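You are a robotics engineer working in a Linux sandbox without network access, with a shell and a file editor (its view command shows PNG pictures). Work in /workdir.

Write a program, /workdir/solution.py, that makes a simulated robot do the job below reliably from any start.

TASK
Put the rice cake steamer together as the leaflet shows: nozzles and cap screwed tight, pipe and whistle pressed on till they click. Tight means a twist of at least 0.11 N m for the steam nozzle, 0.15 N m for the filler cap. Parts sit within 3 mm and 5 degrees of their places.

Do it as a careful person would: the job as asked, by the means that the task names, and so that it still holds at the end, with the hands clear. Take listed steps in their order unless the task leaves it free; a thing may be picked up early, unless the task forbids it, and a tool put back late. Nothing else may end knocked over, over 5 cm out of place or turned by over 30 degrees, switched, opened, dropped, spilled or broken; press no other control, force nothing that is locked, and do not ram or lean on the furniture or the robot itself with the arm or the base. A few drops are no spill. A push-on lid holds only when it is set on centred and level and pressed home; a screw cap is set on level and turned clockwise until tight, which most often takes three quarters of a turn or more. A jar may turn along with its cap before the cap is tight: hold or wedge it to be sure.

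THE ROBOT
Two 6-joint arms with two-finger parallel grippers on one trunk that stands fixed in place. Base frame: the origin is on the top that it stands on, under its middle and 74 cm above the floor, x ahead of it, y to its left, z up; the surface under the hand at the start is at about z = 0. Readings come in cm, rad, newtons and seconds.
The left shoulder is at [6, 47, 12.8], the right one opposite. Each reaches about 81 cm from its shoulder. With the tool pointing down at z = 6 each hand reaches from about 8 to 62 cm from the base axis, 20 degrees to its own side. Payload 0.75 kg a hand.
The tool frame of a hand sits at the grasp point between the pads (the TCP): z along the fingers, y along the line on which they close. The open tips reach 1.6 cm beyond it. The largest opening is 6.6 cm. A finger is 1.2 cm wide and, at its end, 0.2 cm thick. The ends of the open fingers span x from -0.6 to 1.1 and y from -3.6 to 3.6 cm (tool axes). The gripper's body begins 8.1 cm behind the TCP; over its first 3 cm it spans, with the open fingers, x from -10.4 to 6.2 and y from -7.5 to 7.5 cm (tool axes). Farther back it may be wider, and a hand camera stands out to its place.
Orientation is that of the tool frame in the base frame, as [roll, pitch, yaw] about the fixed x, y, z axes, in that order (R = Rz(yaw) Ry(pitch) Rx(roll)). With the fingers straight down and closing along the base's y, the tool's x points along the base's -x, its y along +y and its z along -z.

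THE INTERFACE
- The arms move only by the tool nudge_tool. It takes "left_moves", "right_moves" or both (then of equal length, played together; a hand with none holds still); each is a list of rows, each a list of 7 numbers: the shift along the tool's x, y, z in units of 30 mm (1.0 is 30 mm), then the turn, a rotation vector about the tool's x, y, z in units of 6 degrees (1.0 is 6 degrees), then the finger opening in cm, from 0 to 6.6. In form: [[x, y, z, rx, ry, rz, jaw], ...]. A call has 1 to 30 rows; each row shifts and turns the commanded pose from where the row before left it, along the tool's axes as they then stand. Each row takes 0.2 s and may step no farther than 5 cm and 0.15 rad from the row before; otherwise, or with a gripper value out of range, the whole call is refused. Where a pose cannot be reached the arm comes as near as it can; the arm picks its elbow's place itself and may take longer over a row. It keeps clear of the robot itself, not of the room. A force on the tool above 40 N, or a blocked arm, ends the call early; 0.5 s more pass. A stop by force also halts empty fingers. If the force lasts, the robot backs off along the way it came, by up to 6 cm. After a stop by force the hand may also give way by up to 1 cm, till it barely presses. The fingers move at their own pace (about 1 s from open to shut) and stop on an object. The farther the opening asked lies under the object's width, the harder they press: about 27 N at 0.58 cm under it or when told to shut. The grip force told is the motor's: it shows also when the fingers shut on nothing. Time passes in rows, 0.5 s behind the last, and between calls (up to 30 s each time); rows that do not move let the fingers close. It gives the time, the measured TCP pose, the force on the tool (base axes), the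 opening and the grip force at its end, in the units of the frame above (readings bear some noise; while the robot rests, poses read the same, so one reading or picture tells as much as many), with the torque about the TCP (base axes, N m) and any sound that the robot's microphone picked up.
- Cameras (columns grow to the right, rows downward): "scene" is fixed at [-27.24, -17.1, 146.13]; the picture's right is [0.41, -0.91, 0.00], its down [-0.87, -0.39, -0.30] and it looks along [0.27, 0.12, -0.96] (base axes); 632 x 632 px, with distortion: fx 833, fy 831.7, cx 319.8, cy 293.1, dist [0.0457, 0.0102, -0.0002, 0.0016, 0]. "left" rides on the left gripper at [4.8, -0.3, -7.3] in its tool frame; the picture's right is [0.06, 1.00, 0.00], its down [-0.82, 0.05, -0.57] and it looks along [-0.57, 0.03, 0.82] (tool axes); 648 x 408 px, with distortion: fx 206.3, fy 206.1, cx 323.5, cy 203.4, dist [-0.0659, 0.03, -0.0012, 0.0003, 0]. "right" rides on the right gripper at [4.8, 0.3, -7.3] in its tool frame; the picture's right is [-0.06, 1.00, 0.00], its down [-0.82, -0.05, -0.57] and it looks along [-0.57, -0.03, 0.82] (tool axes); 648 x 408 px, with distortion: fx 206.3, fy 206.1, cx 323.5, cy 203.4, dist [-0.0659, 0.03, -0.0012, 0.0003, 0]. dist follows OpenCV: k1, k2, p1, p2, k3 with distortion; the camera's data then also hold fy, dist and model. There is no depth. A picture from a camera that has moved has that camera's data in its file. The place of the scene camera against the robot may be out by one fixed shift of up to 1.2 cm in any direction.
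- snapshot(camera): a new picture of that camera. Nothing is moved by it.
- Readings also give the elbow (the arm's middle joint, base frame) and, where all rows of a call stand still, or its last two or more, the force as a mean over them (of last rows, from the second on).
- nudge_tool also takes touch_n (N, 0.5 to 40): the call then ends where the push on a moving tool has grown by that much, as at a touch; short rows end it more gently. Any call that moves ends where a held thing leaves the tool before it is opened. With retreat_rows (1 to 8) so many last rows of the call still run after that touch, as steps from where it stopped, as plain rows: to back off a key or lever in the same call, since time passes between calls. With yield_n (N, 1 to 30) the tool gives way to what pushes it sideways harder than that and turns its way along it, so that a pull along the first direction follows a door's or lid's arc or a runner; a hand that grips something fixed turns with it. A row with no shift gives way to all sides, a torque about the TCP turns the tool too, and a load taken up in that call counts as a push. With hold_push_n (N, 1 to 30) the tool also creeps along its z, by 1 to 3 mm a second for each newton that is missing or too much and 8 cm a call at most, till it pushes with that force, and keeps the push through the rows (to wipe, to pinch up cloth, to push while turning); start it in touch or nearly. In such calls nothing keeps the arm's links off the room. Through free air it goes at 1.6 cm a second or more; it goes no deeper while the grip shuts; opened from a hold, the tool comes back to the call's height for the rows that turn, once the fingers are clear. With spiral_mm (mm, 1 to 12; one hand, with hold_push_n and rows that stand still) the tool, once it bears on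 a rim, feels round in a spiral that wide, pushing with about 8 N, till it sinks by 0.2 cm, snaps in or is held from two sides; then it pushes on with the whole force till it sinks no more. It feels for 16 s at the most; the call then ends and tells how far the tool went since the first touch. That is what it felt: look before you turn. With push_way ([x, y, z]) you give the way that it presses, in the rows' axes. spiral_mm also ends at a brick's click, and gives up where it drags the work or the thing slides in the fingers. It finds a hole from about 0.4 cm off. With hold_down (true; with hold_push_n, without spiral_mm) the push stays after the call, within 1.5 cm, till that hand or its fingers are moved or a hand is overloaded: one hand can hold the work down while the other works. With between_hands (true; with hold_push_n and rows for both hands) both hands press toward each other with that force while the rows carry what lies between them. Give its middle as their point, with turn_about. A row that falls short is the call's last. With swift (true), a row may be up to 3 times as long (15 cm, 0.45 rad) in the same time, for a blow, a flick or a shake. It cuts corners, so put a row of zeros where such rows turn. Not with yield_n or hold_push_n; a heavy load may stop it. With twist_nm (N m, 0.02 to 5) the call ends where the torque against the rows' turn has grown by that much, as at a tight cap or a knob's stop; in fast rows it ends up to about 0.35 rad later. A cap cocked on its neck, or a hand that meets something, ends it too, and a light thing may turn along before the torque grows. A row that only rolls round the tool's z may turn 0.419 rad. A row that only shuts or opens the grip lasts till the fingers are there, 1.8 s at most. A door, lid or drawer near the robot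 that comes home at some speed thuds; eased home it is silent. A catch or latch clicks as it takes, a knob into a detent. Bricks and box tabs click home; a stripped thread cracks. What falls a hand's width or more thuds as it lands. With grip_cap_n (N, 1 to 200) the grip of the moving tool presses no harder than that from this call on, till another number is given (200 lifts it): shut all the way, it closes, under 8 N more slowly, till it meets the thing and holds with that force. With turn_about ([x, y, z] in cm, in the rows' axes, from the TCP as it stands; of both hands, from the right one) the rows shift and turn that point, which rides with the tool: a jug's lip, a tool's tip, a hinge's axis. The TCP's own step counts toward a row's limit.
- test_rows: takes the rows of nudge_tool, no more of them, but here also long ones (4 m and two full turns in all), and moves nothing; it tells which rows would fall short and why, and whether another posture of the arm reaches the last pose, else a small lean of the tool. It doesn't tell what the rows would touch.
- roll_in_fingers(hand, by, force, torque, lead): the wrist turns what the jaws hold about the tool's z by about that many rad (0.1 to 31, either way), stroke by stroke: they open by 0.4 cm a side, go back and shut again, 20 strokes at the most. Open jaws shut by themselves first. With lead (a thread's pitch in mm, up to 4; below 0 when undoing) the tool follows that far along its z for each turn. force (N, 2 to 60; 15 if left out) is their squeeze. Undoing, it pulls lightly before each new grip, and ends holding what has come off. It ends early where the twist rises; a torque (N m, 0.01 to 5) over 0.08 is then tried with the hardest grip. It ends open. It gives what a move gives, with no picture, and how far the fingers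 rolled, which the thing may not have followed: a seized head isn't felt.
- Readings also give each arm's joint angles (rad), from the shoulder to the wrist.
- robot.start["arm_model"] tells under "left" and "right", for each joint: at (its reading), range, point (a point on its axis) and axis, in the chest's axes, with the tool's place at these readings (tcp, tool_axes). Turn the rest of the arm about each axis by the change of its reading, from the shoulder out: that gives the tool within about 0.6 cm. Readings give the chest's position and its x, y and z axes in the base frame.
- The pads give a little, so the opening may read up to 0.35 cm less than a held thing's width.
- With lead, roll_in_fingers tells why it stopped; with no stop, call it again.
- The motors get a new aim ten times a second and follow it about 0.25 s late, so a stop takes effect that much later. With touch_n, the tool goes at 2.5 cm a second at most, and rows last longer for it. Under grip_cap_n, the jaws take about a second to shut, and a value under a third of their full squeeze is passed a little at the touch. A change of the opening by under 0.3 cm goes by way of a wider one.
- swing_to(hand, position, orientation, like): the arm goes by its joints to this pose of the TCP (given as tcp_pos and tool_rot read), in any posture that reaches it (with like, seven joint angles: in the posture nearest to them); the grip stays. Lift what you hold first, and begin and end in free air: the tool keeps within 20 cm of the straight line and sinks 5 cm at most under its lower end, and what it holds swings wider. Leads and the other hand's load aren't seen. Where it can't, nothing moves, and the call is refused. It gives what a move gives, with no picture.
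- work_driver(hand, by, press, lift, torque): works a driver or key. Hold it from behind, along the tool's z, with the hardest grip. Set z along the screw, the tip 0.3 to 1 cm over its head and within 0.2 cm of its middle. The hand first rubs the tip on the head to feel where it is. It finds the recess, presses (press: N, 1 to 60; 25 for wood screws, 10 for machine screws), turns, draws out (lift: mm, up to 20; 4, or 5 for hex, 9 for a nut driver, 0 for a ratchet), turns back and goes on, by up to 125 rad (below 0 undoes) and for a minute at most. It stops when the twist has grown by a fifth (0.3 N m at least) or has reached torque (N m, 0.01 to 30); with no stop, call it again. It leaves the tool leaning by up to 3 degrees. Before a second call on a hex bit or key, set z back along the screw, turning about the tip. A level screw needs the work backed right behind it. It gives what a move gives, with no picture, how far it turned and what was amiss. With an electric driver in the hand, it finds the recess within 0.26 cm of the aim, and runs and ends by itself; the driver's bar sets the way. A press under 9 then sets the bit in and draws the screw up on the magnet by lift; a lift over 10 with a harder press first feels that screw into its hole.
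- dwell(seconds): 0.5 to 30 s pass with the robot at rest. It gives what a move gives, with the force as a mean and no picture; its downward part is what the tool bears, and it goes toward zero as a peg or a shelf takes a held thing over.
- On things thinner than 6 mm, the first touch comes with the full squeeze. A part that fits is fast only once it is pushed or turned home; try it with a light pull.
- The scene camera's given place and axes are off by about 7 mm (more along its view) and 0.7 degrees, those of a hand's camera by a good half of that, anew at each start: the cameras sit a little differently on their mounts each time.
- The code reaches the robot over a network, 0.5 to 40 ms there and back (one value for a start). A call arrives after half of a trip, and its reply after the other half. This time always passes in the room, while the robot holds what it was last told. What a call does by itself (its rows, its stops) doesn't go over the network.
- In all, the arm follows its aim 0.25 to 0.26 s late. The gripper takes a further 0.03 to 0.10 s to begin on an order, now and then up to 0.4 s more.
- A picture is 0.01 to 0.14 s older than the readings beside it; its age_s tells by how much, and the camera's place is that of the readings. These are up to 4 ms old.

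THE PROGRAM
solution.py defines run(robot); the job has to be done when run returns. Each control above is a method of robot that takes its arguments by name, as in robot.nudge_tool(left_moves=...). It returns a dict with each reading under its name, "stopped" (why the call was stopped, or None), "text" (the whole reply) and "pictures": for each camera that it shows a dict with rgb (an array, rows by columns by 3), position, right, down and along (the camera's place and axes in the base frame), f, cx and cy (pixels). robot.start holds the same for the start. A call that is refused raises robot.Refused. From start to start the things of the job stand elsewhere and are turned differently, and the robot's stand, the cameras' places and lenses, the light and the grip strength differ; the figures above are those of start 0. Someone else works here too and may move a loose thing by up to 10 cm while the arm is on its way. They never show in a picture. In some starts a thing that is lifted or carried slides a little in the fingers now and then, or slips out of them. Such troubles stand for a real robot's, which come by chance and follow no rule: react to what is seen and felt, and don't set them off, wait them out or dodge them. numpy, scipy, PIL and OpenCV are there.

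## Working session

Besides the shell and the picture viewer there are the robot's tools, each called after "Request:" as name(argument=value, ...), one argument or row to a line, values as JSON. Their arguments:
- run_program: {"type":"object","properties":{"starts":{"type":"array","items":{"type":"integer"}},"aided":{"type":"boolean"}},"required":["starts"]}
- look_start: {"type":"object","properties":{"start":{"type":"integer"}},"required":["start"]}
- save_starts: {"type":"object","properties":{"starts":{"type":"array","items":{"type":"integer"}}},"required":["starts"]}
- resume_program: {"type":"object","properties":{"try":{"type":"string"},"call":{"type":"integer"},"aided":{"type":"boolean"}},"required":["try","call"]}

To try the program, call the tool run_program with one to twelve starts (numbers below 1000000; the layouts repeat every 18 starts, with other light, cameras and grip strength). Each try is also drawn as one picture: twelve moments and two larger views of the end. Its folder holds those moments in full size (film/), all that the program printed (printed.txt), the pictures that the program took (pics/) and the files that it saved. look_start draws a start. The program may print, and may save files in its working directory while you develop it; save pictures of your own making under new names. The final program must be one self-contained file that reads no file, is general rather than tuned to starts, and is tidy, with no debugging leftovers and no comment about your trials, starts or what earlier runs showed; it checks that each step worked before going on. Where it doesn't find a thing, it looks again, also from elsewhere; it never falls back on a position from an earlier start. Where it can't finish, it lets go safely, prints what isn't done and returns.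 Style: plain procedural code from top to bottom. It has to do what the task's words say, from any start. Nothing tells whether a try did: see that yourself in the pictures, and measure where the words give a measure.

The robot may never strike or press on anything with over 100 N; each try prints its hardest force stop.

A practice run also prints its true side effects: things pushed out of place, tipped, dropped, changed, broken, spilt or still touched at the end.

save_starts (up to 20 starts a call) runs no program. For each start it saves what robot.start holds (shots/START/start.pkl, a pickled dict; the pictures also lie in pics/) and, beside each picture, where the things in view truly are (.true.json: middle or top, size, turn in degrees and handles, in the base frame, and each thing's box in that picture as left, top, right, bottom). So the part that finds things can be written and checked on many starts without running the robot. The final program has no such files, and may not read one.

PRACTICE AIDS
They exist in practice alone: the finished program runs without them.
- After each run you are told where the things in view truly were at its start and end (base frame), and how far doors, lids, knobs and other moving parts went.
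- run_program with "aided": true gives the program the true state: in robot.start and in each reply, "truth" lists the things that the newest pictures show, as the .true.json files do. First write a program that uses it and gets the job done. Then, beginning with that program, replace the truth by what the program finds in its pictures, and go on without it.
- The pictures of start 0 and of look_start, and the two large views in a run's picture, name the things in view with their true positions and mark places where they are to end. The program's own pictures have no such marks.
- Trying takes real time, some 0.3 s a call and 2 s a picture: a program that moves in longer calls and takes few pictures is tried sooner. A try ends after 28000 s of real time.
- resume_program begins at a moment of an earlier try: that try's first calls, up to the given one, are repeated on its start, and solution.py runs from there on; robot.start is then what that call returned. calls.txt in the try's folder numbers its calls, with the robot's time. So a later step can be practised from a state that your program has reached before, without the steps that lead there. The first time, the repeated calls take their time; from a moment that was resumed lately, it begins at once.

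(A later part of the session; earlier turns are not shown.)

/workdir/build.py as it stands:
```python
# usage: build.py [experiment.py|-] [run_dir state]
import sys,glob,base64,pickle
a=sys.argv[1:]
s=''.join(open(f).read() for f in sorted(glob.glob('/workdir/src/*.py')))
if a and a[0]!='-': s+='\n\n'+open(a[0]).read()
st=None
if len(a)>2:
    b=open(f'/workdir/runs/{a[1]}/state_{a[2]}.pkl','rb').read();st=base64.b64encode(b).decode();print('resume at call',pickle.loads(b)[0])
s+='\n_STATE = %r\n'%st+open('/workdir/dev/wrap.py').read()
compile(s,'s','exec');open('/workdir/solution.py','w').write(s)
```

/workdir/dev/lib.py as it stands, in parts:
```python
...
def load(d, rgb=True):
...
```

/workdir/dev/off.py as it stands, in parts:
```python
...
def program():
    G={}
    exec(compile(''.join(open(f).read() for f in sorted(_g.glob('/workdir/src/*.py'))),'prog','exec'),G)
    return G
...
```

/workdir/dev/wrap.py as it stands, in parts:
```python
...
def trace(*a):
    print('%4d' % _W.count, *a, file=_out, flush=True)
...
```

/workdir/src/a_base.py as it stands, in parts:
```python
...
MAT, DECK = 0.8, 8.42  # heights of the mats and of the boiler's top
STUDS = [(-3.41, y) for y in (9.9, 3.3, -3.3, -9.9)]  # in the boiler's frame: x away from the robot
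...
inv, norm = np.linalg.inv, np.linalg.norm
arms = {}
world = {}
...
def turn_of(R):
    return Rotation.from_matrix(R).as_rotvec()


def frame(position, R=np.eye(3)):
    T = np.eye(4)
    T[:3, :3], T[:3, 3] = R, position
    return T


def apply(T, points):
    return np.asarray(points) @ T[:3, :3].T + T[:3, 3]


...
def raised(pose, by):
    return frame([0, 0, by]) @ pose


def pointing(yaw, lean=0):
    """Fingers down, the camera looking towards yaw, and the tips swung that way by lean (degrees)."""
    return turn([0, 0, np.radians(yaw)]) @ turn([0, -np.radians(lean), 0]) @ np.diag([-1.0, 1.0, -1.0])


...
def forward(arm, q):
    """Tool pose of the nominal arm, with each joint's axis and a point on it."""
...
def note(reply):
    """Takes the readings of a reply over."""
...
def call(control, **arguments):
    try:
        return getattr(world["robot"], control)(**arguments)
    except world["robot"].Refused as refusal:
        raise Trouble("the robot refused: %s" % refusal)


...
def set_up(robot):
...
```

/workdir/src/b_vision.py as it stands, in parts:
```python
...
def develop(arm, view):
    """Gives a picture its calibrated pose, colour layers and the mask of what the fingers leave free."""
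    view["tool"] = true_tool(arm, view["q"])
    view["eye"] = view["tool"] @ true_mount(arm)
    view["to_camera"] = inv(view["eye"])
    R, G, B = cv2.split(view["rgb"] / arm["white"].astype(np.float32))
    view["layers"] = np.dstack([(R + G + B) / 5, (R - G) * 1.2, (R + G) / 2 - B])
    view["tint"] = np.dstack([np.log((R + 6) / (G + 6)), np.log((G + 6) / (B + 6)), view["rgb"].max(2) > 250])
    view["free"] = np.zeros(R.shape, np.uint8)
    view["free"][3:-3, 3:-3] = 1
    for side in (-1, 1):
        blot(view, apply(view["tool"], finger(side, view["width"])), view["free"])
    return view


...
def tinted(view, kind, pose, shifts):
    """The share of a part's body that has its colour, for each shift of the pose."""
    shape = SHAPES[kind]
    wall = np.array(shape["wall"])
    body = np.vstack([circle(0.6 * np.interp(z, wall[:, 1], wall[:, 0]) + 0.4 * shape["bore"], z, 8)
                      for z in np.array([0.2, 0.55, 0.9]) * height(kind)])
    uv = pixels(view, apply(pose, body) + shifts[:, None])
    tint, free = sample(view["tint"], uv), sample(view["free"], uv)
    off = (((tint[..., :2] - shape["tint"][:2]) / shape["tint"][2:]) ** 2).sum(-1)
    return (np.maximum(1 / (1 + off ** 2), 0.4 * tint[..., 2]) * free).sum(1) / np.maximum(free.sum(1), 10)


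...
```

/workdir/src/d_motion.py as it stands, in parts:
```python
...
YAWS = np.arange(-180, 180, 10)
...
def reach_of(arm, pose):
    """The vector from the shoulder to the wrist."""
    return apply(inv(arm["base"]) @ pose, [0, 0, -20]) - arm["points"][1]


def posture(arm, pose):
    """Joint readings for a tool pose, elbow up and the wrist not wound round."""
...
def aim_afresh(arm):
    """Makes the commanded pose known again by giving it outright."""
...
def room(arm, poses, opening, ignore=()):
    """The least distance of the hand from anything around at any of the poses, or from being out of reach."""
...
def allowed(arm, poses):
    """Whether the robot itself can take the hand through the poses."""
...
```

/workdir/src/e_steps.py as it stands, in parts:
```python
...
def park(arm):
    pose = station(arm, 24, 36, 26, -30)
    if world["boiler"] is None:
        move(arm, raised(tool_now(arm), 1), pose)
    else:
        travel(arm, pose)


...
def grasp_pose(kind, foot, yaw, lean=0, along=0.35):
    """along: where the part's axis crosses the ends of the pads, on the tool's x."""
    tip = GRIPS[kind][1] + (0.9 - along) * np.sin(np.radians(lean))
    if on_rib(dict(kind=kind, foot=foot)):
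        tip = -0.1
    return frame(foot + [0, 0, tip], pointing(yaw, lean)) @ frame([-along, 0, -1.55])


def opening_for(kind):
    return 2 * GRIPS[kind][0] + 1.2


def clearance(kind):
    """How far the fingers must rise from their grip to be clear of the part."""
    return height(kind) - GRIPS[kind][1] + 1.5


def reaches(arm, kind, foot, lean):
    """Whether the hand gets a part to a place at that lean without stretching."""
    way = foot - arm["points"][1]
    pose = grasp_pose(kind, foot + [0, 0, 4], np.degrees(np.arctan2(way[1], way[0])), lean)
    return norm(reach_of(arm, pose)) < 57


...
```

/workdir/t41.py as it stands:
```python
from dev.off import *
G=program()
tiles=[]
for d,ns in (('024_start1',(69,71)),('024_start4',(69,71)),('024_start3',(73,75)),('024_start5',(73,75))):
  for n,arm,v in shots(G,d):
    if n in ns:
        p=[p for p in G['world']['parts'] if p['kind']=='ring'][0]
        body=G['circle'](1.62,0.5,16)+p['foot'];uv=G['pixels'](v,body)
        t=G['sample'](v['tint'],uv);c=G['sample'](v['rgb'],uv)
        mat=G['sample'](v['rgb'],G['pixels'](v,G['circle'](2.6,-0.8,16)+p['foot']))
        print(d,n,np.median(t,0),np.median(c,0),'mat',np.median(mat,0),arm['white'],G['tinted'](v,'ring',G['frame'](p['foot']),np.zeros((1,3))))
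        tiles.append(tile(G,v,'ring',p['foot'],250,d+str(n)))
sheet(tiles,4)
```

View /workdir/v/a.png

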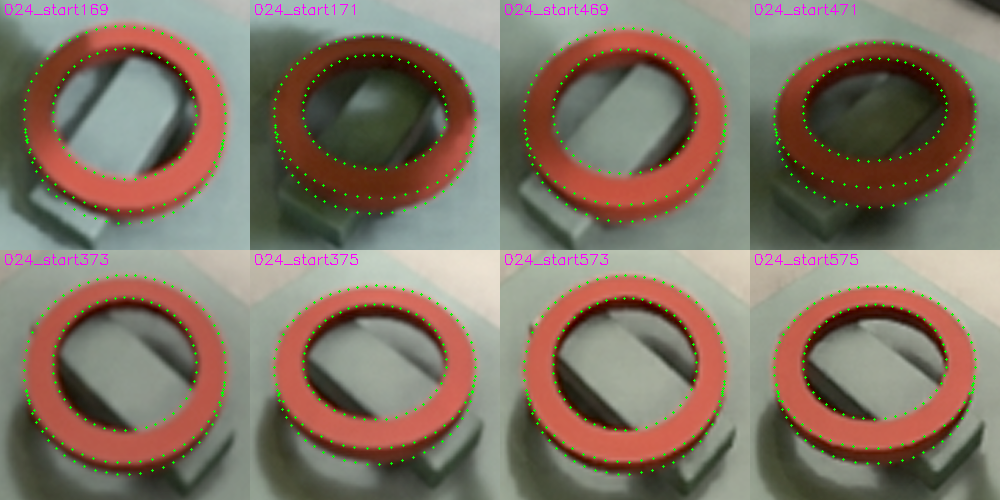

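```bash
cd /workdir; python3 - <<'E'
import re
s=open('src/b_vision.py').read()
s=s.replace('''    view["tint"] = np.dstack([np.log((R + 6) / (G + 6)), np.log((G + 6) / (B + 6)), view["rgb"].max(2) > 250])
''','''    view["tint"] = np.dstack([np.log((R + 6) / (G + 6)), np.log((G + 6) / (B + 6)), view["rgb"].max(2)])
''')
s=s.replace('''    off = (((tint[..., :2] - shape["tint"][:2]) / shape["tint"][2:]) ** 2).sum(-1)
    return (np.maximum(1 / (1 + off ** 2), 0.4 * tint[..., 2]) * free).sum(1) / np.maximum(free.sum(1), 10)
''','''    trust = np.clip(tint[..., 2:] / 150, 0.45, 1)  # shade has a colour of its own
    off = ((trust * (tint[..., :2] - shape["tint"][:2]) / shape["tint"][2:]) ** 2).sum(-1)
    return (np.maximum(1 / (1 + off ** 2), 0.4 * (tint[..., 2] > 250)) * free).sum(1) / np.maximum(free.sum(1), 10)
''')
open('src/b_vision.py','w').write(s)
E
python3 t41.py | cut -c1-150
cat > dev/x4.py <<'E'
def experiment(robot):
    note(robot.start)
    arm=arms['left'];part=[p for p in world['parts'] if p['kind']=='mould'][0]
    trace(part['foot'],[(p['kind'],p['foot'].round(1)) for p in world['parts']])
    for lean in (0,15,25,35,-15):
      trace('lean',lean,reaches(arm,'mould',part['foot'],lean),reaches(arm,'mould',apply(world['boiler'],np.r_[STUDS[0],DECK+1.17]),lean))
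      for yaw in YAWS[::2]:
        poses=[raised(grasp_pose('mould',part['foot'],yaw,lean),up) for up in (clearance('mould')+1.5,0)]
        q=posture(arm,poses[0]);free=room(arm,poses,opening_for('mould'),[part])
        ok=free>-1.5
        trace('  ',yaw,'room %.1f'%free,'reach %.1f %.1f'%tuple(norm(reach_of(arm,p)[:2]) for p in poses),q.round(1),ok and allowed(arm,poses))
E
python3 build.py dev/x4.py 024_start5 s11
```

```text
024_start1 69 [  0.95   0.17 197.63] [197.5  73.   58. ] mat [134.  141.  136.5] [0.99 1.   0.96] [0.93]
024_start1 71 [ 0.93  0.61 81.46] [81.5 29.5 12.5] mat [83.  70.  56.5] [0.99 1.   0.96] [0.64]
024_start4 69 [  1.     0.24 174.19] [174.5  57.5  41. ] mat [111.5 117.5 103.5] [1.03 1.   0.91] [0.94]
024_start4 71 [ 0.99  0.59 78.92] [79.  24.5  9.5] mat [89. 71. 59.] [1.03 1.   0.91] [0.72]
024_start3 73 [  0.87   0.13 164.52] [164.5  61.5  49. ] mat [108.5 110.5  99. ] [1.05 1.   0.9 ] [0.97]
024_start3 75 [  0.84   0.1  188.51] [188.5  75.   60.5] mat [127.5  91.5  77. ] [1.05 1.   0.9 ] [0.92]
024_start5 73 [  0.85   0.13 194.11] [194.  74.  57.] mat [134.5 132.  115. ] [1.06 1.   0.87] [0.95]
024_start5 75 [  0.85   0.11 187.23] [187.   72.5  56. ] mat [130.   79.   64.5] [1.06 1.   0.87] [0.92]
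resume at call 664
```

Request:
resume_program(
  try="024_start5",
  call=664,
  aided=true,
)

```text
start 5: the program ran to its end; ended at 1093 s after 79 calls; force stops 0; side effects: none; picture: runs/025_start5/film.png
truly, at the start (base frame, cm): boiler middle [16.5, 2.5, 5.1], turned -82.0 degrees; bamboo mould middle [28.8, 34.4, 4.3], turned 92.0 degrees; mould lid middle [29.0, 26.4, 2.4], turned 92.0 degrees; bamboo mould middle [21.4, 34.2, 4.3], turned 92.0 degrees; mould lid middle [21.6, 26.2, 2.4], turned 92.0 degrees; bamboo mould middle [14.0, 33.9, 4.3], turned 92.0 degrees; mould lid middle [14.2, 25.9, 2.4], turned 92.0 degrees; bamboo mould middle [6.6, 33.7, 4.3], turned 92.0 degrees; mould lid middle [6.8, 25.7, 2.4], turned 92.0 degrees; sealing ring middle [3.7, -28.5, 1.9], turned 90.0 degrees; steam nozzle middle [25.9, -20.5, 2.1], turned 90.0 degrees; steam nozzle middle [18.5, -20.5, 2.1], turned 90.0 degrees; steam nozzle middle [11.1, -20.5, 2.1], turned 90.0 degrees; steam nozzle middle [3.7, -20.5, 2.1], turned 90.0 degrees; filler cap middle [11.1, -28.5, 1.8], turned 90.0 degrees; whistle pipe middle [25.9, -28.5, 4.1], turned 90.0 degrees
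truly, at the end (base frame, cm): boiler middle [15.5, 2.3, 5.1], turned -87.0 degrees; bamboo mould middle [12.7, -7.7, 13.1], turned 62.0 degrees; mould lid middle [29.0, 26.4, 2.4], turned 92.0 degrees; bamboo mould middle [12.3, -1.3, 13.1], turned 102.0 degrees; mould lid middle [21.6, 26.2, 2.4], turned 92.0 degrees; bamboo mould middle [11.9, 5.4, 13.1], turned 111.0 degrees; mould lid middle [14.2, 25.9, 2.4], turned 92.0 degrees; bamboo mould middle [6.6, 33.7, 4.3], turned 92.0 degrees; mould lid middle [6.8, 25.7, 2.4], turned 92.0 degrees; sealing ring middle [19.0, 9.2, 8.6], turned -63.0 degrees; steam nozzle middle [11.5, 12.0, 9.7], turned -134.0 degrees; steam nozzle middle [11.9, 5.4, 9.7], turned 107.0 degrees; steam nozzle middle [12.3, -1.2, 9.7], turned 88.0 degrees; steam nozzle middle [12.7, -7.8, 9.7], turned 50.0 degrees; filler cap middle [19.1, 9.2, 9.9], turned 152.0 degrees; whistle pipe middle [19.9, -4.0, 11.7], turned 32.0 degrees
```

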